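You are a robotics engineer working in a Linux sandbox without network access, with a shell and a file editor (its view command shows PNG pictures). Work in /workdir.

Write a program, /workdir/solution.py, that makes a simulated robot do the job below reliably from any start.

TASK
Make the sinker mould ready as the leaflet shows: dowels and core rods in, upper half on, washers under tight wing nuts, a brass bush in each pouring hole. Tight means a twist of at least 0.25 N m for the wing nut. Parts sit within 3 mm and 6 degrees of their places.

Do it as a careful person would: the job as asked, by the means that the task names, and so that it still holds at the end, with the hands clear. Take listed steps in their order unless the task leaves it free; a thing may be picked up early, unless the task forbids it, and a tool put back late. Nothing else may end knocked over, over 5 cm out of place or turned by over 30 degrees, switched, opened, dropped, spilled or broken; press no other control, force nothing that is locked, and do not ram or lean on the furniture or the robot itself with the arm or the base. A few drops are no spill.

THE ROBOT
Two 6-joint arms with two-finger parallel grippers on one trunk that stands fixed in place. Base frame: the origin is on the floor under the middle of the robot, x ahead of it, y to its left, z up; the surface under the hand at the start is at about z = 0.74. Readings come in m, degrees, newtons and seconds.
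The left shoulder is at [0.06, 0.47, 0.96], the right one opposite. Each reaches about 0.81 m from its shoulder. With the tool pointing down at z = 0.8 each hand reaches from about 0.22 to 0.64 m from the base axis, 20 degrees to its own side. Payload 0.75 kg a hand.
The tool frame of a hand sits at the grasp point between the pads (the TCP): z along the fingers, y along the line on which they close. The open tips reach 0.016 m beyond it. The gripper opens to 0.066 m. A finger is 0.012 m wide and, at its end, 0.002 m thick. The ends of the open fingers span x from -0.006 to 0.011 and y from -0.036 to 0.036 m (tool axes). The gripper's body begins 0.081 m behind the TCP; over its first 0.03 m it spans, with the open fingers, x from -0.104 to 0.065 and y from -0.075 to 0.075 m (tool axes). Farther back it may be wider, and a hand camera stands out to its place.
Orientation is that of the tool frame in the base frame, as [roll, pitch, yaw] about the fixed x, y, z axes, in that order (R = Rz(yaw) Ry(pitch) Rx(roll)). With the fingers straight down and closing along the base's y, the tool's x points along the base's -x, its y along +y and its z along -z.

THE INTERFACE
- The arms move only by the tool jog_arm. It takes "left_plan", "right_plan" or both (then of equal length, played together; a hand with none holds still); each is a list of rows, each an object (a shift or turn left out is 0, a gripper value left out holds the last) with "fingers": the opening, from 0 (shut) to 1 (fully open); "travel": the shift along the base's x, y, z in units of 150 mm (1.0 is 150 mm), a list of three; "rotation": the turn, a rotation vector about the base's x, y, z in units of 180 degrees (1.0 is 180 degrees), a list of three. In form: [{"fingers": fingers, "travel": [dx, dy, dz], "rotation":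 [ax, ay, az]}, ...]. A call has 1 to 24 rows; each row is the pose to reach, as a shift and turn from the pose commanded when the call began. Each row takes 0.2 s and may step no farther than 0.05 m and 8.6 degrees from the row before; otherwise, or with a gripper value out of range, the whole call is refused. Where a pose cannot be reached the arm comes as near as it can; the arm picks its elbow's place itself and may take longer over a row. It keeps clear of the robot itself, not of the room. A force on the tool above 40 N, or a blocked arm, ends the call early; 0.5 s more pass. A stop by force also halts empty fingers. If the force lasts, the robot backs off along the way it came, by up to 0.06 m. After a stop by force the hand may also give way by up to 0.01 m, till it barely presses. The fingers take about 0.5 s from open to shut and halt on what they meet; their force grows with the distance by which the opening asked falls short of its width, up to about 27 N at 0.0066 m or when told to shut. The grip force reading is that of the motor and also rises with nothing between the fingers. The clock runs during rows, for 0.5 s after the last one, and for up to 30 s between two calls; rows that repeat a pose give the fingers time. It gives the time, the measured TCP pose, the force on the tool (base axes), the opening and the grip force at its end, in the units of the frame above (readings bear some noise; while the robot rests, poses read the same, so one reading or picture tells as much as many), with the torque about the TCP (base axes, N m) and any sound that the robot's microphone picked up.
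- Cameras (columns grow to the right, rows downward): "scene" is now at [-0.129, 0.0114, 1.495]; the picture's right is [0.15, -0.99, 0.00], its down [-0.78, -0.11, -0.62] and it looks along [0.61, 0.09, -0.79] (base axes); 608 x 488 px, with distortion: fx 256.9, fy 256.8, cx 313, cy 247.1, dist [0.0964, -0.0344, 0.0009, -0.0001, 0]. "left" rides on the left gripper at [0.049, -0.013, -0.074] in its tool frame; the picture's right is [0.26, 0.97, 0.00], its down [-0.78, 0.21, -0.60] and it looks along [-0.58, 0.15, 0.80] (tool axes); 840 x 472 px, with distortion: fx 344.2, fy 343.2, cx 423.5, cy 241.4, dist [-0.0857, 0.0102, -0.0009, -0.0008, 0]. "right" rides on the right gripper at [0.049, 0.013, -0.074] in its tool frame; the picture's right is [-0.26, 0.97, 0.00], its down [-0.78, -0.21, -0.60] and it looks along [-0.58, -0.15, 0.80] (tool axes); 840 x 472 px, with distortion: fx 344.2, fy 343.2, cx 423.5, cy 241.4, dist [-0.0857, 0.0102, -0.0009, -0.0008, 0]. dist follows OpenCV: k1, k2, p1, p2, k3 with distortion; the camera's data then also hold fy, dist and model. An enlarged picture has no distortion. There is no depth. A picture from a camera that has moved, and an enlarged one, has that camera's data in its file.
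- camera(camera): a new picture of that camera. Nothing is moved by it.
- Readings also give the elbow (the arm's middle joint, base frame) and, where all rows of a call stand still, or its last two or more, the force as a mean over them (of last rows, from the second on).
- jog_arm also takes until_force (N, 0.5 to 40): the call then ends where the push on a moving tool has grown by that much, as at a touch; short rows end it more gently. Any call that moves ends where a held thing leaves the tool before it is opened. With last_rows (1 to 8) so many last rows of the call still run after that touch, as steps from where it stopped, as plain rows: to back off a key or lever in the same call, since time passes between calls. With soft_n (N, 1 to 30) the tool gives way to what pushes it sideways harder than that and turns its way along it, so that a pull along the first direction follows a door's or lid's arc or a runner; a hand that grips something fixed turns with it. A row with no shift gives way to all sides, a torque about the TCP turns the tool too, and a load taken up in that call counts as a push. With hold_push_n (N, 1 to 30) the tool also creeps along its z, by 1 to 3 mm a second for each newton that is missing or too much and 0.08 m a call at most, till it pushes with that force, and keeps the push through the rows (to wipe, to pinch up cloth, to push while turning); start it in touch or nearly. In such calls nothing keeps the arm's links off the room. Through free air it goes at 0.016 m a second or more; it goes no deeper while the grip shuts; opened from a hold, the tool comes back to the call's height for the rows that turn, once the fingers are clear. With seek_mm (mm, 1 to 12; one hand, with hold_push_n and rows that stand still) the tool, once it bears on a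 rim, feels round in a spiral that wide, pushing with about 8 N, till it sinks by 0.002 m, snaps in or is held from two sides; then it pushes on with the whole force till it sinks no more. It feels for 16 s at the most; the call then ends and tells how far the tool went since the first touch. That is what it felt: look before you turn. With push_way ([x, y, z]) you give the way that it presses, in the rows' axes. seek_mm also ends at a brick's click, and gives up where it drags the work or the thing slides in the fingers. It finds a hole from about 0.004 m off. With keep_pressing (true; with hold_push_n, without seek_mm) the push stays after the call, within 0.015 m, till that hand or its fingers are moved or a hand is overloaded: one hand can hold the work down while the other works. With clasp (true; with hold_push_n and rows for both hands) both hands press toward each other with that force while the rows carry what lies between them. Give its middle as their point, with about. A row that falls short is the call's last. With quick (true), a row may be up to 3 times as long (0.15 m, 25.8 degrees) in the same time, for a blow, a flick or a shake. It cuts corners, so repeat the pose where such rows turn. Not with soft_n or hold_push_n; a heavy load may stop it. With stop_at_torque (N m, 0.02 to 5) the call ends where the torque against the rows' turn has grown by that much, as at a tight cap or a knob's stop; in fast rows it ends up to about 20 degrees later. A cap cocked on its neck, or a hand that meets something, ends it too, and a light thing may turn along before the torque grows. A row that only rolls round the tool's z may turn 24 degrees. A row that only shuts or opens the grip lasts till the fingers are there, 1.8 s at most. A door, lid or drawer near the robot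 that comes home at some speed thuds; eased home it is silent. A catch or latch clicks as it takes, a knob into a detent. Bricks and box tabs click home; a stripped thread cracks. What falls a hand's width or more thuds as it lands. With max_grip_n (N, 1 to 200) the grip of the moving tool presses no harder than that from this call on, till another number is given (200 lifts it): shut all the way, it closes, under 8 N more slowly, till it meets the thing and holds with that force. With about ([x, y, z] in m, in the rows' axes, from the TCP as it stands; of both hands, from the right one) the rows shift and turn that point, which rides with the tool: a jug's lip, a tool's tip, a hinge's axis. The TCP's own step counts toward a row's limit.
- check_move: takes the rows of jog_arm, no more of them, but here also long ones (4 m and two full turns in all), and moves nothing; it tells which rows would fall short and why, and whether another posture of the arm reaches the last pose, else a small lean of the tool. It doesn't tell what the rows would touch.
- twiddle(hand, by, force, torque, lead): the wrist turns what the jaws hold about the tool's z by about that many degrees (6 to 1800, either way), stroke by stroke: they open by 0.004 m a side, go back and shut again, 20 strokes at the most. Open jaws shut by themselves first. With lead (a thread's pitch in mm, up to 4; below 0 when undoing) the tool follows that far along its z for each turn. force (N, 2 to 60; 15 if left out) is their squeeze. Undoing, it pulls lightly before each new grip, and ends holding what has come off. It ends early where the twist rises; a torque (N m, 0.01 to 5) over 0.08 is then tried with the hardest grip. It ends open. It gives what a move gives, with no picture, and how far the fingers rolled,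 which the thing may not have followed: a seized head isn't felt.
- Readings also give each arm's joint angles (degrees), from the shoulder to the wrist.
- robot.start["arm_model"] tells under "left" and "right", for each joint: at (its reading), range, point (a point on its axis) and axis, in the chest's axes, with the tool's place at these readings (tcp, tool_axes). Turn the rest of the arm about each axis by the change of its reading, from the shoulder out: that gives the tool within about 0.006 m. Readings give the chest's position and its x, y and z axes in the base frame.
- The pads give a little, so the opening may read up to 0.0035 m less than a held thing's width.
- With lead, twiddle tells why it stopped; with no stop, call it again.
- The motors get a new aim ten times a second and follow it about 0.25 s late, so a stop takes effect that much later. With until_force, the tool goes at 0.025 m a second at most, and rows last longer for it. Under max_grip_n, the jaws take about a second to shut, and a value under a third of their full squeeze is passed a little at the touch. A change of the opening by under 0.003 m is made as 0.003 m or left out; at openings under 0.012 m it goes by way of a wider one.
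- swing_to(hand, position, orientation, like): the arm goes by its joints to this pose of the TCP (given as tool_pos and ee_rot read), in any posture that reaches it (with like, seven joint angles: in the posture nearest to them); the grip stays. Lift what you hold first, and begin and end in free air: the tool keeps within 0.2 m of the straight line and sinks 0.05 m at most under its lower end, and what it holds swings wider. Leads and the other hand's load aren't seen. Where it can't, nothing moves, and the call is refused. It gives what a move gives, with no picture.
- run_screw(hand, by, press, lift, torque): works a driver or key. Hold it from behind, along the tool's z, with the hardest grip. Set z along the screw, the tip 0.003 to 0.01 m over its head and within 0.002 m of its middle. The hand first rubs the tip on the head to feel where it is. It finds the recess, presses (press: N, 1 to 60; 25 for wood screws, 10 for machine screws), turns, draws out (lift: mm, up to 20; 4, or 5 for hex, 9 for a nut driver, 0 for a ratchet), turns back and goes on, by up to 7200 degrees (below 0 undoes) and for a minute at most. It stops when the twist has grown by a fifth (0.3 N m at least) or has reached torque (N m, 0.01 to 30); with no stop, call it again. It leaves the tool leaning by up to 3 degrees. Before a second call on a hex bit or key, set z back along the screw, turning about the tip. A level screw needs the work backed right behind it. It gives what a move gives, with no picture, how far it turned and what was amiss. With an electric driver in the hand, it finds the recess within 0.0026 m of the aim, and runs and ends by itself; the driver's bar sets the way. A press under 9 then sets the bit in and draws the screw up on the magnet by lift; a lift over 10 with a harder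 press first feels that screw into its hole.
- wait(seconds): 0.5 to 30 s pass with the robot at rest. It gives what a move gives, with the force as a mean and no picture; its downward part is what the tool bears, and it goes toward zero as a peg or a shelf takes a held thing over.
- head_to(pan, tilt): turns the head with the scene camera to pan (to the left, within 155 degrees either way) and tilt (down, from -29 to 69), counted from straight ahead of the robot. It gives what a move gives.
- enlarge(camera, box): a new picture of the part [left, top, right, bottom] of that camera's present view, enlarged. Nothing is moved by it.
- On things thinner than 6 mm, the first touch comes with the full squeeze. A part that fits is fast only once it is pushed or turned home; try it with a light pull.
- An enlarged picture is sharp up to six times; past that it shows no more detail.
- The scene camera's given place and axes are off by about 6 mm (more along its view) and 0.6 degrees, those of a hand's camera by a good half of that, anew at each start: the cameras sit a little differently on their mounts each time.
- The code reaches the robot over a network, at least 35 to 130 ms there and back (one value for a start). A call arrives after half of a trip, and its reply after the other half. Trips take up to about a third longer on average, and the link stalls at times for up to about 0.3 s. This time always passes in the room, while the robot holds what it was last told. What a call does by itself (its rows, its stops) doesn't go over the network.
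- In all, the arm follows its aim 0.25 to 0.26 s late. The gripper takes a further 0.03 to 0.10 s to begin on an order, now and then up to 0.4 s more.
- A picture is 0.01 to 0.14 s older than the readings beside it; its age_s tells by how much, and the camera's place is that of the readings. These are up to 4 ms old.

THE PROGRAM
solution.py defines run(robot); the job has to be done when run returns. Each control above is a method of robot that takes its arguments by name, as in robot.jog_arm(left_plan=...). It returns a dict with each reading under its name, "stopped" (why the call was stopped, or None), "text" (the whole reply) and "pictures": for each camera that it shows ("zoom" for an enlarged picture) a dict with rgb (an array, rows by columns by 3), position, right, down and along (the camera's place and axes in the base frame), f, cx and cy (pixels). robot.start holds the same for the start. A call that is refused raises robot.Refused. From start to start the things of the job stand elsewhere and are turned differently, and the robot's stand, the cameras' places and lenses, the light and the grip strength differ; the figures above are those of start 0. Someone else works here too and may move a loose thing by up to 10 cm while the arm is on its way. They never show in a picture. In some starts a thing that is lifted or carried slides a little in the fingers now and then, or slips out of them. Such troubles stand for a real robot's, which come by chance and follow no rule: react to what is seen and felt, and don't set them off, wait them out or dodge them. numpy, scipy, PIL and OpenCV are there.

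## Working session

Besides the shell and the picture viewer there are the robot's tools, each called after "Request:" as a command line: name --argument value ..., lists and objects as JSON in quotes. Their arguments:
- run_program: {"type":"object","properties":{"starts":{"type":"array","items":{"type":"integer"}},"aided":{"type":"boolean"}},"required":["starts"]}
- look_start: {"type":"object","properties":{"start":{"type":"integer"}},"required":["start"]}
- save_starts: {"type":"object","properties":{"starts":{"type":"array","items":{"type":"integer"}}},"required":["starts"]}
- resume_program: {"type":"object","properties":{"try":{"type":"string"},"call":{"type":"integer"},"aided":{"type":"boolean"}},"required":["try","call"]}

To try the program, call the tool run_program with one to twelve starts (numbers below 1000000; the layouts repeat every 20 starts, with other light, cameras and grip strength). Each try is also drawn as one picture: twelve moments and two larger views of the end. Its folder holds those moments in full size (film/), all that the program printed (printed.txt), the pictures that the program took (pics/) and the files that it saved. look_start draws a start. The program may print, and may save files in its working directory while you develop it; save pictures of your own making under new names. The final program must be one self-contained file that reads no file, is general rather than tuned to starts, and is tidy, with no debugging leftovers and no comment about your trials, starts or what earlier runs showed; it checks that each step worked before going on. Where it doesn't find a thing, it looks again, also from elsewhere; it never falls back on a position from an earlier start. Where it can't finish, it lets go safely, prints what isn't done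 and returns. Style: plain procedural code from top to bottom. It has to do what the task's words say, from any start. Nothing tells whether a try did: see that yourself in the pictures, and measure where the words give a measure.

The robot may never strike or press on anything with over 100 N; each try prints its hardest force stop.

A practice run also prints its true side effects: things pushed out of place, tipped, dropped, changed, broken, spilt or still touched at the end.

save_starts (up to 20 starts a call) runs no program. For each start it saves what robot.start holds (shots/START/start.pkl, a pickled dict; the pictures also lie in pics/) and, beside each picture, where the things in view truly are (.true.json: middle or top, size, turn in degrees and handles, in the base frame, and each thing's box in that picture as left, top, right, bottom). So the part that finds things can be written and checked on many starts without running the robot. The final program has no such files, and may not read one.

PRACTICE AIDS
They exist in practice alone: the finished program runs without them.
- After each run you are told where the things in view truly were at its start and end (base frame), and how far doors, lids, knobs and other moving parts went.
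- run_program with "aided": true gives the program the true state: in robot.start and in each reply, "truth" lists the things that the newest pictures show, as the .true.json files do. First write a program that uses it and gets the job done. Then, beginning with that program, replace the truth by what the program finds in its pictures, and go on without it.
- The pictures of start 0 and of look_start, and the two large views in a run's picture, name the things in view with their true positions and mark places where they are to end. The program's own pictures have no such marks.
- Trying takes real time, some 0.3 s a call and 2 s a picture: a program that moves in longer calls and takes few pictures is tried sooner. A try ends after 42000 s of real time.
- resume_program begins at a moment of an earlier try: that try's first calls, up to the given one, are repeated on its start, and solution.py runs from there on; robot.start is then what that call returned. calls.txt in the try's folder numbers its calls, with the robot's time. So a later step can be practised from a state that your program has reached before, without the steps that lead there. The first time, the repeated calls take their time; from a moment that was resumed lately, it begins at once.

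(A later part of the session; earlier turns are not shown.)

```bash
cd /workdir && cat src/p1_geom.py src/p2_forms.py
```

```text
"""Makes the sinker mould ready.

Everything on the bench is a wire model that is laid on the edges in the pictures. One Kalman filter holds
the places of the things together with the errors of the cameras and of the arms' readings. Each part is
taken to its seat by the cheapest chain of grips, and is set down on the way where it has to be turned up
or passed to the other hand.
"""
from itertools import product

import cv2
import numpy as np
from scipy.spatial.transform import Rotation

MM = 0.001
DEG = np.pi / 180
TABLE = 0.74
EX, EY, EZ = np.eye(3)
HANDS = ("left", "right")


class Record:
    """Named values."""

    def __init__(self, **values):
        vars(self).update(values)


class Trouble(Exception):
    """A step did not go as it should."""


# ---------------------------------------------------------------- poses

def unit(v):
    return v / np.maximum(np.linalg.norm(v, axis=-1, keepdims=True), 1e-12)


def turn(vector):
    return cv2.Rodrigues(np.asarray(vector, float))[0]


def turn_of(R):
    return Rotation.from_matrix(R).as_rotvec()


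def pose(p=(0, 0, 0), R=np.eye(3)):
    T = np.eye(4)
    T[:3, :3], T[:3, 3] = R, p
    return T


def spin(axis, angle):
    """Poses turned by one angle or many about the x (0), y (1) or z (2) axis."""
    T = np.zeros(np.shape(angle) + (4, 4))
    i, j = (axis + 1) % 3, (axis + 2) % 3
    T[..., i, i] = T[..., j, j] = np.cos(angle)
    T[..., j, i], T[..., i, j] = np.sin(angle), -np.sin(angle)
    T[..., axis, axis] = T[..., 3, 3] = 1
    return T


def inverse(T):
    return pose(-T[:3, :3].T @ T[:3, 3], T[:3, :3].T)


def apply(T, points):
    return np.asarray(points) @ T[:3, :3].T + T[:3, 3]


def nudge(T, d):
    """T shifted by d[:3] and turned about its own origin by d[3:], both in the outer axes."""
    return pose(T[:3, 3] + d[:3], turn(d[3:]) @ T[:3, :3])


def gap(A, B):
    """The nudge that takes B to A."""
    return np.r_[A[:3, 3] - B[:3, 3], turn_of(A[:3, :3] @ B[:3, :3].T)]


def lever(start, end):
    """Restates a nudge about the point start as one about the point end."""
    M = np.eye(6)
    M[:3, 3:] = np.cross(np.eye(3), end - start).T
    return M


def both(R):
    """Restates a nudge given in the axes R in the outer axes."""
    return np.kron(np.eye(2), R)


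def raised(T, height):
    return pose(EZ * height) @ T


def yaw_of(T):
    return np.arctan2(T[1, 0], T[0, 0])


def angle_between(a, b):
    return np.arccos(np.clip(a @ b, -1, 1))


def doubt(shift, angle):
    """The covariance of a nudge from its deviations in millimetres and degrees, one for all axes or one each."""
    return np.diag(np.r_[np.ones(3) * shift * MM, np.ones(3) * angle * DEG] ** 2)


# ---------------------------------------------------------------- wire models (millimetres)

def loft(lo, hi, smooth=False, trust=(1, 1, 1), colour=None):
    """A convex solid between two polygons; trust weighs its lower, side and upper edges."""
    lo, hi = np.array(lo, float) * MM, np.array(hi, float) * MM
    middle = (lo + hi).mean(0) / 2
    lo2, hi2 = np.roll(lo, -1, 0), np.roll(hi, -1, 0)
    normals = np.vstack([np.cross(hi2 - lo, hi - lo2), np.cross(lo, lo2).sum(0), np.cross(hi, hi2).sum(0)])
    anchors = np.vstack([(lo + lo2 + hi + hi2) / 4, lo.mean(0), hi.mean(0)])
    normals = unit(normals) * np.sign((normals * (anchors - middle)).sum(1, keepdims=True))
    edges = []
    for i in range(len(lo)):
        edges += [(lo[i], lo2[i], normals[i], normals[-2], True, trust[0]),
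                  (lo[i], hi[i], normals[i], normals[(i - 1) % len(lo)], not smooth, trust[1]),
                  (hi[i], hi2[i], normals[i], normals[-1], True, trust[2])]
    corners = np.vstack([lo, hi])
    return dict(edges=edges, corners=corners, normals=normals, offsets=(normals * anchors).sum(1), colour=colour,
                middle=middle, radius=np.linalg.norm(corners - middle, axis=1).max())


def box(x0, x1, y0, y1, z0, z1, trust=(1, 1, 1), colour=None):
    plan = [(x0, y0), (x1, y0), (x1, y1), (x0, y1)]
    return loft([(x, y, z0) for x, y in plan], [(x, y, z1) for x, y in plan], False, trust, colour)


def oval(x, y, z, rx, ry=None, count=24):
    a = np.arange(count) * 2 * np.pi / count
    grow = 2 / (1 + np.cos(np.pi / count))
    return np.c_[x + grow * rx * np.cos(a), y + grow * (ry or rx) * np.sin(a), np.full(count, z)]


def round_bar(x, y, z0, z1, r0, r1=None, trust=(1, 1, 1), colour=None):
    return loft(oval(x, y, z0, r0), oval(x, y, z1, r1 or r0), True, trust, colour)


def mark(points, normal=EZ, trust=1, closed=True):
    """A line drawn on a face, such as the rim of a hole."""
    points = np.array(points, float) * MM
    ends = zip(points, np.roll(points, -1, 0) if closed else points[1:])
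    return dict(edges=[(a, b, normal, normal, True, trust) for a, b in ends])


def shape(step, *pieces):
    """The pieces' solids, and their edges as points about step millimetres apart."""
    rows = []
    for piece in pieces:
        for a, b, n1, n2, sharp, trust in piece["edges"]:
            length = np.linalg.norm(b - a)
            count = int(length / (step * MM) + 0.63) or 1
            rows += [(a + (b - a) * (i + 0.5) / count, (b - a) / length, n1, n2, sharp,
                      trust * min(1, length / count / (step * MM)) ** 0.5) for i in range(count) if trust]
    names = ("point", "tangent", "n1", "n2", "sharp", "trust")
    form = Record(**{name: np.array(column) for name, column in zip(names, zip(*rows))})
    form.solids = [piece for piece in pieces if "corners" in piece]
    form.corners = np.vstack([solid["corners"] for solid in form.solids])
    form.middle = (form.corners.min(0) + form.corners.max(0)) / 2
    form.radius = np.linalg.norm(form.corners - form.middle, axis=1).max()
    return form


# The mould base has its origin under the middle of its plate, x along the row of cavities and the ledge at -y.
BLOCK_Y, PLATE_TOP, BLOCK_TOP, UPPER_TOP, STUD_TOP = 18, 9.7, 32, 48, 60
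STUD_X, DOWEL_X, DOWEL_Y = (-106, 106), (-89, 89), 15
CAVITY_X = (-68, -34, 0, 34, 68)
BOARD_TOP = 12


def base_pieces():
    y, z = BLOCK_Y, BLOCK_TOP
    pieces = [box(-130, 130, -55, 55, 0, PLATE_TOP, (0.05, 0.3, 0.5), "dark"),
              box(-84, 84, -45, y - 26, PLATE_TOP, 25, (0.1, 0.3, 0.3), "dark"),
              box(-120, 120, y - 26, y + 26, PLATE_TOP, z, (0.3, 1, 1), "grey"),
              box(-84, 84, -45, -41.5, 25, 28, (0, 0.3, 0.3))]
    for i, x in enumerate(CAVITY_X):
        pieces.append(mark(oval(x, y, z, 6.5 + 0.74 * i, 9.7 + 1.1 * i), trust=0.7))
        pieces += [mark([(x + s, y + t * 16, z), (x + s, y + t * 25, z)], trust=0.5, closed=False)
                   for s in (-2.15, 2.15) for t in (-1, 1)]
    pieces += [round_bar(x, y, z, STUD_TOP - 0.5, 3.9, trust=(0.3, 0.7, 0.3)) for x in STUD_X]
    pieces += [mark(oval(x, y + DOWEL_Y, z, 5.1)) for x in DOWEL_X]
    pieces += [mark([(x, y - 26, 11), (x, y - 26, z - 1)], -EY, closed=False) for x in (-112, -100)]
    return pieces


def upper_pieces(y, z):
    """The upper half with its middle at y and z."""
    holes = [(x, y, 5.2) for x in CAVITY_X] + [(x, y, 4.7) for x in STUD_X] + [(x, y + DOWEL_Y, 5.3) for x in DOWEL_X]
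    return [box(-120, 120, y - 26, y + 26, z - 8, z + 8, (0.3, 1, 1)),
            box(-120, 120, y - 26, y + 26, z + 7, z + 8, (0, 0, 0), "grey"),
            box(-112, -100, y - 25.9, y - 17, z + 7, z + 8.05, (0, 0, 1), "red"),
            *[mark(oval(*middle, z + 8, r)) for *middle, r in holes]]


def nut_board_form():
    return shape(6, box(-130, 130, -110, 110, 0, BOARD_TOP, (0, 0.3, 1), "wood"),
                 box(-45, 45, -25, 1, BOARD_TOP, 22, (0.2, 0.5, 0.7)),
                 *[mark(oval(x, -12, 22, 5.6), trust=1.5) for x in (-25, 25)],
                 *[round_bar(x, -65, BOARD_TOP, 16.6, 2.6, trust=(0, 0.3, 0.3)) for x in (30, 90)],
                 *[round_bar(x, -65, BOARD_TOP, top, r, trust=(0, 0, 0)) for x in (-30, -90) for top, r in ((19, 7), (23, 2.6))])


def rod_board_form():
    return shape(6, box(-130, 130, -110, 110, 0, BOARD_TOP, (0, 0.3, 1), "wood"),
                 box(-115, 115, 52, 78, BOARD_TOP, 22, (0.2, 0.5, 0.7)),
                 box(-115, 115, -15, -9, BOARD_TOP, 16.5, (0.1, 0.3, 0.3)),
                 *[mark(oval(46 * i, 65, 22, 5.6), trust=1.5) for i in range(-2, 3)])


def nut_form():
    wing = np.array([(7.5, 0, -8.5), (18.2, 0, -0.4), (19.1, 0, 5.3), (17.3, 0, 9.2), (11.7, 0, 9.5), (6.7, 0, 0.6)])
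    return shape(1.3, round_bar(0, 0, -10, -0.6, 7.8, colour="grey"),
                 *[loft(wing * [s, 1, 1] - 1.8 * EY, wing * [s, 1, 1] + 1.8 * EY, colour="grey") for s in (-1, 1)],
                 mark(oval(0, 0, -10, 4.55), -EZ, 0.7), mark(oval(0, 0, -0.6, 4.55), EZ, 0.7))


def finger_form(side):
    """One finger in the tool's axes with the jaws shut; only its tip is true enough to be fitted."""
    mirror = np.array([1, side, 1])
    tip = np.array([(-1.75, 0, 16.7), (8.1, 0, 16.7), (8.1, 1.7, 16.7), (-1.75, 1.7, 16.7)]) * mirror
    waist = np.array([(-9.75, 2.2, -6.3), (12.85, 2.4, -6.3), (12.7, 11.7, -6.3), (-9.75, 11.7, -6.3)]) * mirror
    root = 2 * waist - tip
    heel = np.array([(-27, 7, -60), (21, 7, -60), (21, 38, -60), (-27, 38, -60)]) * mirror
    knuckle = [oval(8, -48, y, 18, count=12)[:, [0, 2, 1]] * mirror for y in (6, 28)]
    return shape(0.9, loft(waist, tip, True, (0, 1, 1)),
                 *[loft(*ends, trust=(0, 0, 0)) for ends in ((root, waist), (heel, root), knuckle)])


# A small part has its origin in its middle and z along its axis: up when it is seated, for a rod toward its tip.
FORMS = {
    "base": shape(4, *base_pieces()), "upper": shape(4, *upper_pieces(0, 0)),
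    "mould": shape(4, *base_pieces(), *upper_pieces(BLOCK_Y, UPPER_TOP - 8)),
    "nut board": nut_board_form(), "rod board": rod_board_form(), "nut": nut_form(),
    "dowel": shape(1.5, round_bar(0, 0, -13.7, 12.5, 4.85, trust=(0.3, 1, 0.3), colour="dark"),
                   round_bar(0, 0, -15, -13.7, 3.6, 4.85, (0.3, 0.7, 0), "dark"),
                   round_bar(0, 0, 12.5, 15, 4.85, 3.7, (0, 1, 1), "dark")),
    "washer": shape(1.5, round_bar(0, 0, -2, 2, 10.9, colour="dark"),
                    mark(oval(0, 0, 2, 4.5), EZ, 0.5), mark(oval(0, 0, -2, 4.5), -EZ, 0.5)),
    "rod": shape(2.5, box(-6.1, 6.1, -6.1, 6.1, -44, -14.5, colour="orange"),
                 round_bar(0, 0, -14.5, 43.5, 1.8, trust=(0.3, 1, 0.7), colour="dark")),
    "bush": shape(2, round_bar(0, 0, -3.4, 11.2, 10.8, colour="brass"),
                  round_bar(0, 0, -11, -3.4, 4.5, trust=(1, 1, 0.3), colour="brass")),
    "finger -": finger_form(-1), "finger +": finger_form(1),
    "gripper": shape(50, box(-115, 66, -22, 22, -130, -72), box(-25, 30, -80, 80, -130, -70),
                     box(-45, 45, -45, 45, -260, -100)),
}
# The base is called the mould once the upper half is on it.
BOARDS = ("nut board", "rod board")
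FITTINGS = ("base", *BOARDS, "mould")
LARGE = FITTINGS + ("upper",)
ROUND = ("bush", "dowel", "washer")
PARTS = dict(dowel=2, rod=5, upper=1, washer=2, nut=2, bush=5)

# Where the parts belong, in the axes of the base.
SEATS = {"dowel": [pose(MM * np.array([x, BLOCK_Y + DOWEL_Y, BLOCK_TOP])) for x in DOWEL_X],
         "rod": [pose(MM * np.array([x, 4.5, BLOCK_TOP])) @ spin(0, -np.pi / 2) for x in CAVITY_X],
         "upper": [pose(MM * np.array([0, BLOCK_Y, UPPER_TOP - 8]))],
         "washer": [pose(MM * np.array([x, BLOCK_Y, UPPER_TOP + 2])) for x in STUD_X],
         "nut": [pose(MM * np.array([x, BLOCK_Y, UPPER_TOP + 14])) for x in STUD_X],
         "bush": [pose(MM * np.array([x, BLOCK_Y, UPPER_TOP + 3.4])) for x in CAVITY_X]}
```

```bash
cd /workdir && cat src/p3_arm.py src/p4_see.py
```

```text
# ---------------------------------------------------------------- the arms

SHOULDER = {"left": np.array([0.06, 0.47, 0.96]), "right": np.array([0.06, -0.47, 0.96])}
UPPER_ARM, FOREARM, WRIST_TO_TCP = np.array([0.06, 0, 0.3]), 0.3, 0.2
JOINT_AXES = (2, 1, 1, 0, 1, 0)
JOINT_LOW, JOINT_HIGH = np.array([[-100, -70, 20, -130, 10, -174], [100, 70, 165, 130, 124, 174]]) * DEG
LONGEST_REACH = 0.599
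STIFFNESS = np.array([43, 265, 227, 10, 37, 10.4])
FRICTION_LAG = np.array([0.11, 1.1, 0.45, 0.1, 0.25, 0.15]) * DEG
DOWN = spin(1, np.pi)


def chain(hand, q):
    """The tool's pose, and a point on the axis and the axis of each joint, at the joint angles q."""
    links = (SHOULDER[hand], 0 * EX, UPPER_ARM, FOREARM * EX, 0 * EX, 0 * EX)
    T, points, axes = np.eye(4), [], []
    for link, axis, angle in zip(links, JOINT_AXES, q - [0, 0, np.pi / 2, 0, 0, 0]):
        T = T @ pose(link) @ spin(axis, angle)
        points.append(T[:3, 3])
        axes.append(T[:3, axis])
    return T @ pose(WRIST_TO_TCP * EX) @ spin(1, np.pi / 2), np.array(points), np.array(axes)


def joints_for(hand, T):
    """The joint angles for one tool pose or many, and how far the wrist then is from the shoulder."""
    wrist = T[..., :3, 3] - WRIST_TO_TCP * T[..., :3, 2] - SHOULDER[hand]
    reach = np.linalg.norm(wrist, axis=-1)
    upper, crook = np.linalg.norm(UPPER_ARM), np.arctan2(UPPER_ARM[0], UPPER_ARM[2])
    waist = np.arctan2(wrist[..., 1], wrist[..., 0])
    shoulder = (np.arctan2(np.hypot(wrist[..., 0], wrist[..., 1]), wrist[..., 2]) - crook
                - np.arccos(np.clip((upper ** 2 + reach ** 2 - FOREARM ** 2) / (2 * upper * reach), -1, 1)))
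    elbow = np.pi + crook - np.arccos(np.clip((upper ** 2 + FOREARM ** 2 - reach ** 2) / (2 * upper * FOREARM), -1, 1))
    M = spin(1, np.pi / 2 - shoulder - elbow) @ spin(2, -waist) @ T @ spin(1, -np.pi / 2)
    return np.stack([waist, shoulder, elbow, np.arctan2(M[..., 1, 0], -M[..., 2, 0]),
                     np.arccos(np.clip(M[..., 0, 0], -1, 1)), np.arctan2(M[..., 0, 1], M[..., 0, 2])], -1), reach


def yielding(hand, q, load, pull=(0, 0, 0)):
    """How far the joints give way under the arm's weight, a load (kg) and a pull (N) that the tool exerts."""
    T, points, axes = chain(hand, q)
    torque = np.zeros(6)
    for place, count, force in ((points[2], 2, 16.6 * EZ), (points[3], 3, 4.9 * EZ),
                                (T[:3, 3], 6, (0.7 + 9.8 * load) * EZ + pull)):
        torque[:count] += (axes[:count] * np.cross(place - points[:count], force)).sum(1)
    return torque / STIFFNESS


# The filter's state: the scene camera's error, then for each arm the errors of its joints' zeros, of its stand,
# what is left over near its present posture and the error of its camera's mount, then a nudge for each thing.
SCENE = slice(0, 6)
ZEROS, STAND, LOCAL, MOUNT = ({hand: slice(6 + 24 * i + 6 * k, 12 + 24 * i + 6 * k) for i, hand in enumerate(HANDS)}
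                              for k in range(4))
FIRST_THING = 54
LOCAL_DOUBT = doubt(0.45, 0.13)


def stand_of(job, hand):
    return nudge(pose(SHOULDER[hand]), job.error[STAND[hand]]) @ pose(-SHOULDER[hand])


def tool_of(job, hand, q=None):
    """Where the tool truly is when the joints read q, or now."""
    q = job.arms[hand].q if q is None else q
    return nudge(stand_of(job, hand) @ chain(hand, q + job.error[ZEROS[hand]])[0], job.error[LOCAL[hand]])


def readings_for(job, hand, T):
    """What the joints read with the tool truly at one pose or many, and the wrist's reach."""
    local = job.error[LOCAL[hand]]
    T = np.array(T)
    T[..., :3, :3] = turn(-local[3:]) @ T[..., :3, :3]
    T[..., :3, 3] -= local[:3]
    q, reach = joints_for(hand, inverse(stand_of(job, hand)) @ T)
    return q - job.error[ZEROS[hand]], reach


def solve(job, hand, T):
    q, reach = readings_for(job, hand, T)
    if np.any(reach > LONGEST_REACH) or np.any(q < JOINT_LOW) or np.any(q > JOINT_HIGH):
        raise Trouble(f"out of the {hand} hand's reach")
    return q


def tool_sway(job, hand, point):
    """How errors of the state nudge the tool, about point."""
    T, points, axes = chain(hand, job.arms[hand].q + job.error[ZEROS[hand]])
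    M = np.zeros((6, len(job.P)))
    M[:, ZEROS[hand]] = np.vstack([np.cross(axes, point - points).T, axes.T])
    M[:, STAND[hand]] = lever(SHOULDER[hand], point)
    M[:, LOCAL[hand]] = lever(T[:3, 3], point)
    return M


def loosen(job, hand, keep):
    """Forgets all but the share keep of what is known about the arm's error near its last posture."""
    part = LOCAL[hand]
    job.error[part] *= keep
    job.P[part] *= keep
    job.P[:, part] *= keep
    job.P[part, part] += (1 - keep ** 2) * LOCAL_DOUBT


def note_posture(job, hand, T):
    arm = job.arms[hand]
    moved = gap(T, arm.read)
    loosen(job, hand, np.exp(-np.linalg.norm(moved[:3]) / 0.25 - np.linalg.norm(moved[3:]) / 1.5))
    arm.read, arm.q = T, joints_for(hand, T)[0]


def read_pose(reply, hand):
    return pose(reply[hand + "_tool_pos"], Rotation.from_euler("xyz", reply[hand + "_ee_rot"], degrees=True).as_matrix())


def note_readings(job, reply):
    for hand, arm in job.arms.items():
        note_posture(job, hand, read_pose(reply, hand))
        arm.opening, arm.force = reply[hand + "_opening"], np.array(reply[hand + "_wrist_force"])
        arm.torque = -arm.read[:3, 2] @ reply[hand + "_moment"]


# ---------------------------------------------------------------- edges in pictures

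def camera_pose(picture):
    axes = Rotation.from_matrix(np.c_[picture["right"], picture["down"], picture["along"]]).as_matrix()
    return pose(picture["position"], axes)


def contrast(slope, level):
    """How strong a change of colour is; a change of brightness alone, as at a shadow, counts less."""
    change = slope / (level + 20)
    bright = change.mean(-1, keepdims=True)
    return np.sqrt(bright[..., 0] ** 2 + 4 * ((change - bright) ** 2).sum(-1))


def make_view(picture, camera):
    """An enlarged picture, which has no distortion, made ready for fitting."""
    image = picture["rgb"].astype(np.float32)
    view = Record(camera=camera, read=camera_pose(picture), f=picture["f"], edges=None, colours=None, screens=[],
                  centre=np.array([picture["cx"], picture["cy"]]), size=np.array(image.shape[1::-1]),
                  smooth=cv2.GaussianBlur(image, (0, 0), 0.9), level=cv2.GaussianBlur(image, (0, 0), 5))
    few = view.smooth[::4]
    view.grain = 2 * np.median(contrast((few[:, 2:] - few[:, :-2]) / 2, view.level[::4, 1:-1]))
    return view


def project(view, points):
    """The pixels and depths of points."""
    local = apply(inverse(view.T), points)
    depth = local[..., 2:]
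    return local[..., :2] / np.maximum(depth, 0.005) * view.f + view.centre, depth[..., 0]


def within(view, pixels, border):
    return (pixels > border).all(-1) & (pixels < view.size - 1 - border).all(-1)


def pixel_slopes(view, points, origin):
    """How the pixels of points change with a nudge of their body about origin."""
    x, y, z = apply(inverse(view.T), points).T
    shift = np.stack([np.c_[1 / z, 0 * z, -x / z ** 2], np.c_[0 * z, 1 / z, -y / z ** 2]], 1) * view.f @ view.T[:3, :3].T
    return np.concatenate([shift, np.cross((points - origin)[:, None], shift)], 2)


def hidden_by(form, T, points, eye, margin):
    """Which points a form at T, grown by margin, hides from the eye."""
    back = inverse(T)
    points, eye = apply(back, points), apply(back, eye)
    rays = eye - points
    ways = unit(rays)

    def passing(middle, radius):
        to = middle - eye
        return np.flatnonzero(to @ to - (ways @ to) ** 2 < (radius + 2 * abs(margin)) ** 2)

    hidden = np.zeros(len(points), bool)
    for solid in form.solids if len(passing(form.middle, form.radius)) else ():
        near = passing(solid["middle"], solid["radius"])
        room = solid["offsets"] + margin - points[near] @ solid["normals"].T
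        speed = rays[near] @ solid["normals"].T
        t = room / np.where(np.abs(speed) < 1e-9, 1e-9, speed)
        hidden[near] |= np.where(speed <= -1e-9, t, 0).max(1, initial=0) < np.where(speed > -1e-9, t, 1).min(1, initial=1)
    return hidden


def in_sight(view, points, blockers):
    pixels, depth = project(view, points)
    keep = (depth > 0.015) & within(view, pixels, 4)
    for form, T, margin in blockers:
        if keep.any():
            keep[keep] = ~hidden_by(form, T, points[keep], view.T[:3, 3], margin)
    return keep


def outline(view, form, T, blockers):
    """The edge points of a form that a view shows: their trust, places, pixels and normals in the picture."""
    way = unit(apply(inverse(T), view.T[:3, 3]) - form.point)
    a, b = (form.n1 * way).sum(1), (form.n2 * way).sum(1)
    index = np.flatnonzero((a * b < 0) | (form.sharp & (np.maximum(a, b) > 0.12)))
    index = index[in_sight(view, apply(T, form.point[index]), [(form, T, -0.2 * MM)] + blockers)]
    points = apply(T, form.point[index])
    pixels = project(view, points)[0]
    along = project(view, points + 0.1 * MM * form.tangent[index] @ T[:3, :3].T)[0] - pixels
    return form.trust[index], points, pixels, unit(along[:, ::-1] * [1, -1])


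def sample(image, pixels):
    pixels = pixels.astype(np.float32)
    return cv2.remap(image, pixels[..., 0], pixels[..., 1], cv2.INTER_LINEAR, borderMode=cv2.BORDER_REPLICATE)


def nearest_edges(view, pixels, normals, blur):
    """For each pixel, how far along its normal the picture has an edge within about blur, and how surely (0 to 1)."""
    reach = int(3 * blur + 1)
    line = pixels[:, None] + np.arange(-reach - 2, reach + 3)[None, :, None] * normals[:, None]
    side = 1.5 * normals[:, None, ::-1] * [1, -1]
    colour = sum(sample(view.smooth, line + k * side) for k in (-1, 0, 1)) / 3
    strength = contrast((colour[:, 2:] - colour[:, :-2]) / 2, sample(view.level, pixels[:, None]))
    left, here, right = strength[:, :-2], strength[:, 1:-1], strength[:, 2:]
    peak = (here > left) & (here >= right)
    offset = np.arange(-reach, reach + 1) + 0.5 * (left - right) / np.minimum(left - 2 * here + right, -1e-9) * peak
    above = np.maximum(here - view.grain, 0)
    weight = peak * above / (above + 0.03) * np.exp(-offset ** 2 / (2 * blur ** 2))
    total = weight.sum(1)
    return (weight * offset).sum(1) / (total + 1e-9), total / (total + 0.15)


def edge_maps(view, blur):
    """For eight directions of the normal, how near each pixel of the halved picture is to such an edge."""
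    if view.edges is None:
        small, level = cv2.pyrDown(view.smooth), cv2.pyrDown(view.level)
        du, dv = cv2.Sobel(small, -1, 1, 0) / 8, cv2.Sobel(small, -1, 0, 1) / 8
        s = np.stack([contrast(np.cos(a) * du + np.sin(a) * dv, level) for a in np.arange(8) * np.pi / 8], -1)
        above = np.maximum(s - s.mean(-1, keepdims=True) - 0.5 * view.grain, 0)
        view.edges = {0: (above / (above + 0.015)).astype(np.float32)}
    level = max(1, int(round(2 * np.log2(blur))))
    if level not in view.edges:
        view.edges[level] = np.dstack([cv2.GaussianBlur(view.edges[0][..., k:k + 4], (0, 0), 2 ** (level / 2 - 1))
                                       for k in (0, 4)])
    return view.edges[level]


def edge_score(maps, pixels, normals, trust):
    way = np.round(np.arctan2(normals[..., 1], normals[..., 0]) / (np.pi / 8)).astype(int) % 8
    at = np.clip(np.round(pixels / 2).astype(int), 0, np.array(maps.shape[1::-1]) - 1)
    return maps[at[..., 1], at[..., 0], way] @ trust / trust.sum()


def search(view, trust, pixels, normals, slopes, spread):
    """The nudge, drawn from the covariance spread, that lays an outline best on the picture's edges."""
    dice = np.random.default_rng(0)
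    pick = dice.permutation(len(pixels))[:300]
    trust, pixels, normals = trust[pick], pixels[pick].astype(np.float32), normals[pick]
    root = np.linalg.cholesky(spread + 1e-14 * np.eye(6))
    moves = (slopes[pick] @ root).astype(np.float32)
    scale = np.sqrt((moves ** 2).sum((1, 2)).mean())
    count = int(np.clip(80 * scale, 500, 3000))
    tries, width = dice.normal(size=(count, 6)) * dice.uniform(0.2, 1.3, (count, 1)), 1.0
    while True:
        moved = pixels + np.tensordot(tries.astype(np.float32), moves, (1, 2))
        score = edge_score(edge_maps(view, max(1.5, 0.25 * width * scale)), moved, normals, trust)
        best = tries[np.argsort(-score * (1 - 0.004 * (tries ** 2).sum(1)))[:count // 100 + 10]]
        if width * scale < 2.5:
            return root @ best[0]
        width *= 0.6
        tries = np.vstack([best, np.repeat(best, 30, 0) + 0.5 * width * dice.normal(size=(30 * len(best), 6))])


def fit(view, form, T, spread, blockers, d=None):
    """Lays a form, believed at T with the covariance spread, on a view, beginning at the nudge d if one is given.

    Gives the nudge, what the edges tell of it as an information matrix and vector, the share of the outline
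    that lies on edges and the outline's weight; or None where too little of the form is in sight.
    """
    trust, points, pixels, normals = outline(view, form, T if d is None else nudge(T, d), blockers)
    if trust.sum() < 10:
        return None
    if d is None:
        slopes = pixel_slopes(view, points, T[:3, 3])
        across = np.einsum("ni,nij->nj", normals, slopes)
        vague = np.sqrt(((across @ spread) * across).sum(1).mean()) > 1.8
        d = search(view, trust, pixels, normals, slopes, spread) if vague else np.zeros(6)
    for blur in (2.6, 2, 1.5, 1.2, 1.2):
        placed = nudge(T, d)
        trust, points, pixels, normals = outline(view, form, placed, blockers)
        if trust.sum() < 8:
            return None
        offset, sure = nearest_edges(view, pixels, normals, blur)
        across = np.einsum("ni,nij->nj", normals, pixel_slopes(view, points, placed[:3, 3]))
        weighed = across.T * trust * sure / (2 * blur ** 2)
        H = weighed @ across
        g = weighed @ offset + H @ d
        d = spread @ np.linalg.solve(np.eye(6) + H @ spread, g)
    return Record(d=d, H=H, g=g, support=trust @ sure / trust.sum(), weight=trust.sum(), T=nudge(T, d))


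# ---------------------------------------------------------------- the filter

def place_of(job, thing):
    """A thing's pose on the bench; one that is held is kept in the axes of its tool."""
    return tool_of(job, thing.hand) @ thing.T if thing.hand else thing.T


def believe(job, thing, T, spread, hand=None, sway=None):
    """Enters a thing at T, in doubt by spread and by the errors sway @ state of what it was placed by."""
    thing.T, thing.hand, thing.seat = T, hand, None
    job.P[thing.slot] = job.P[:, thing.slot] = 0
    job.P[thing.slot, thing.slot] = spread
    if sway is not None:
        job.P[thing.slot] += sway @ job.P
        job.P[:, thing.slot] += job.P @ sway.T


def believe_on_base(job, thing, local, spread):
    """Enters a part at a pose and with a doubt that are given in the axes of the base."""
    T, axes, sway = job.base.T @ local, both(job.base.T[:3, :3]), np.zeros((6, len(job.P)))
    sway[:, job.base.slot] = lever(job.base.T[:3, 3], T[:3, 3])
    believe(job, thing, T, axes @ spread @ axes.T, sway=sway)


def lose(job, thing):
    """Counts a thing as missing, with a hint where to look for it first."""
    job.hints.append((thing.kind, place_of(job, thing)))
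    thing.T, thing.hand, thing.sure, thing.surveyed = None, None, False, False
    carry_along(job)


def carry_along(job):
    """Keeps what is seated or on a stud with the base; a seated upper half is a piece of the mould's own model."""
    for thing in job.things:
        if thing.seat is not None:
            thing.T = None if job.base.T is None or thing.kind == "upper" else job.base.T @ thing.seat
        elif thing.stud is not None and (thing.T is None or job.base.T is None):
            thing.T = None if job.base.T is None else raised(job.base.T @ thing.stud, 4 * MM)


def shake(job, thing, shift, angle):
    """Allows for a thing having moved by some millimetres and degrees; what is heavy stays flat on the bench."""
    flat = np.array([1, 1, 0, 0, 0, 1]) if thing.kind in FITTINGS else 1
    job.P[thing.slot, thing.slot] += doubt(shift, angle) * flat


def known(job, *kinds):
    return [thing for thing in job.things if thing.T is not None and (not kinds or thing.kind in kinds)]


def loose(job, *kinds):
    """The parts that lie somewhere but in a seat or in a hand."""
    return [thing for thing in known(job, *kinds or PARTS) if thing.seat is None and not thing.hand]


def missing(job, *kinds):
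    return [thing for thing in job.things if thing.T is None and thing.seat is None and (not kinds or thing.kind in kinds)]


def fingers_of(job, hand):
    half = job.arms[hand].opening / 2
    return [Record(kind=kind, T=pose(side * half * EY), hand=hand, slot=None)
            for kind, side in (("finger -", -1), ("finger +", 1))]


def aim_view(job, view):
    """Sets a view's pose to where its camera truly is."""
    if view.camera == "scene":
        view.T = nudge(view.read, job.error[SCENE])
    else:
        view.T = tool_of(job, view.camera) @ nudge(job.arms[view.camera].mount, job.error[MOUNT[view.camera]])


def relative_sway(job, view, thing):
    """How errors of the state nudge a thing against the camera of a view."""
    point = place_of(job, thing)[:3, 3]
    M = tool_sway(job, thing.hand, point) if thing.hand else np.zeros((6, len(job.P)))
    if thing.slot:
        M[:, thing.slot] = both(tool_of(job, thing.hand)[:3, :3]) if thing.hand else np.eye(6)
    if view.camera == "scene":
        M[:, SCENE] = -lever(view.T[:3, 3], point)
    else:
        M -= tool_sway(job, view.camera, point)
        M[:, MOUNT[view.camera]] = -lever(view.T[:3, 3], point) @ both(tool_of(job, view.camera)[:3, :3])
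    if thing.kind in ROUND:
        axis = place_of(job, thing)[:3, 2]
        M[3:] -= np.outer(axis, axis @ M[3:])
    return M


def learn(job, M, spread, H, g):
    """Takes in information (H, g) about the nudge M @ state, whose covariance before it was spread."""
    gain = job.P @ M.T @ np.linalg.inv(np.eye(6) + H @ spread)
    change = gain @ g
    job.P -= gain @ H @ M @ job.P
    job.P = (job.P + job.P.T) / 2
    job.error += change[:FIRST_THING]
    for thing in known(job):
        thing.T = nudge(thing.T, change[thing.slot])
    carry_along(job)


def blockers_for(job, view, thing):
    fingers = fingers_of(job, view.camera) if view.camera in HANDS else []
    others = [other for other in known(job) + fingers if other is not thing and (other.slot or other.kind != thing.kind)]
    return view.screens + [(FORMS[other.kind], place_of(job, other), (-0.2 if other.kind in LARGE else 0.7) * MM)
                           for other in others]


def model_doubt(view, thing, T):
    """What a wire model's own faults and a blurred outline leave open, however many edges agree."""
    radius = FORMS[thing.kind].radius
    ray = T[:3, 3] - view.T[:3, 3]
    spread = doubt(0.12, 0.15 / (radius / MM) / DEG)
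    spread[:3, :3] += np.outer(ray, ray) * ((1.5 if thing.kind == "nut" else 0.22) * MM / radius) ** 2
    return spread


def sight(job, view, thing, d=None, least=None):
    """Fits a thing in a view, and learns from it if the fit has the least support asked or else is borne out."""
    aim_view(job, view)
    T, M = place_of(job, thing), relative_sway(job, view, thing)
    spread = M @ job.P @ M.T + model_doubt(view, thing, T)
    blockers = blockers_for(job, view, thing)
    found = fit(view, FORMS[thing.kind], T, spread, blockers, d)
    if found:
        found.good = found.support > least if least else borne_out(job, view, thing, found, blockers)
        if found.good:
            learn(job, M, spread, found.H, found.g)
    return found


def rough_shift(job, view, anchor):
    """The nudge of the anchor by which all that is well known falls on the edges of a badly aimed view."""
    aim_view(job, view)
    sure = [thing for thing in known(job) if not thing.hand]
    lines = [outline(view, FORMS[thing.kind], thing.T, blockers_for(job, view, thing)) for thing in sure]
    trust, points, pixels, normals = (np.concatenate(column) for column in zip(*lines))
    M = relative_sway(job, view, anchor)
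    return search(view, trust, pixels, normals, pixel_slopes(view, points, anchor.T[:3, 3]), M @ job.P @ M.T)


def hand_view(job, hand):
    return make_view(job.robot.enlarge(camera=hand, box=[120, 0, 720, 337])["pictures"]["zoom"], hand)


def large_in(job, view, besides=None):
    """The large things in a hand's view with the weights of their outlines, the weightiest first."""
    note_posture(job, view.camera, view.read @ inverse(job.arms[view.camera].mount))
    aim_view(job, view)
    things = [thing for thing in known(job, *LARGE) if not thing.hand and thing is not besides]
    weights = [outline(view, FORMS[thing.kind], thing.T, [])[0].sum() for thing in things]
    return [(things[i], weights[i]) for i in np.argsort(weights)[::-1] if weights[i] > 30]


def study(job, view, besides=None, rough=False):
    """Learns from the fingers and the large things in a hand's view, and gives the fits of the latter."""
    things = large_in(job, view, besides)
    if job.arms[view.camera].held is None:
        for finger in fingers_of(job, view.camera):
            sight(job, view, finger)
    fits = [sight(job, view, thing, rough_shift(job, view, thing) if rough and not rank else None)
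            for rank, (thing, _) in enumerate(things)]
    return [found for found in fits if found]


def look(job, hand, besides=None):
    view = hand_view(job, hand)
    study(job, view, besides)
    return view


def follow_up(job, view, thing, slight, great):
    """Finds a thing again that may have moved slightly or, if that fits poorly, more (millimetres and degrees)."""
    for moved, least in ((slight, 0.7), (great, None)):
        shake(job, thing, *moved)
        found = sight(job, view, thing, least=least)
        if found and found.good:
            return found
    return None
```

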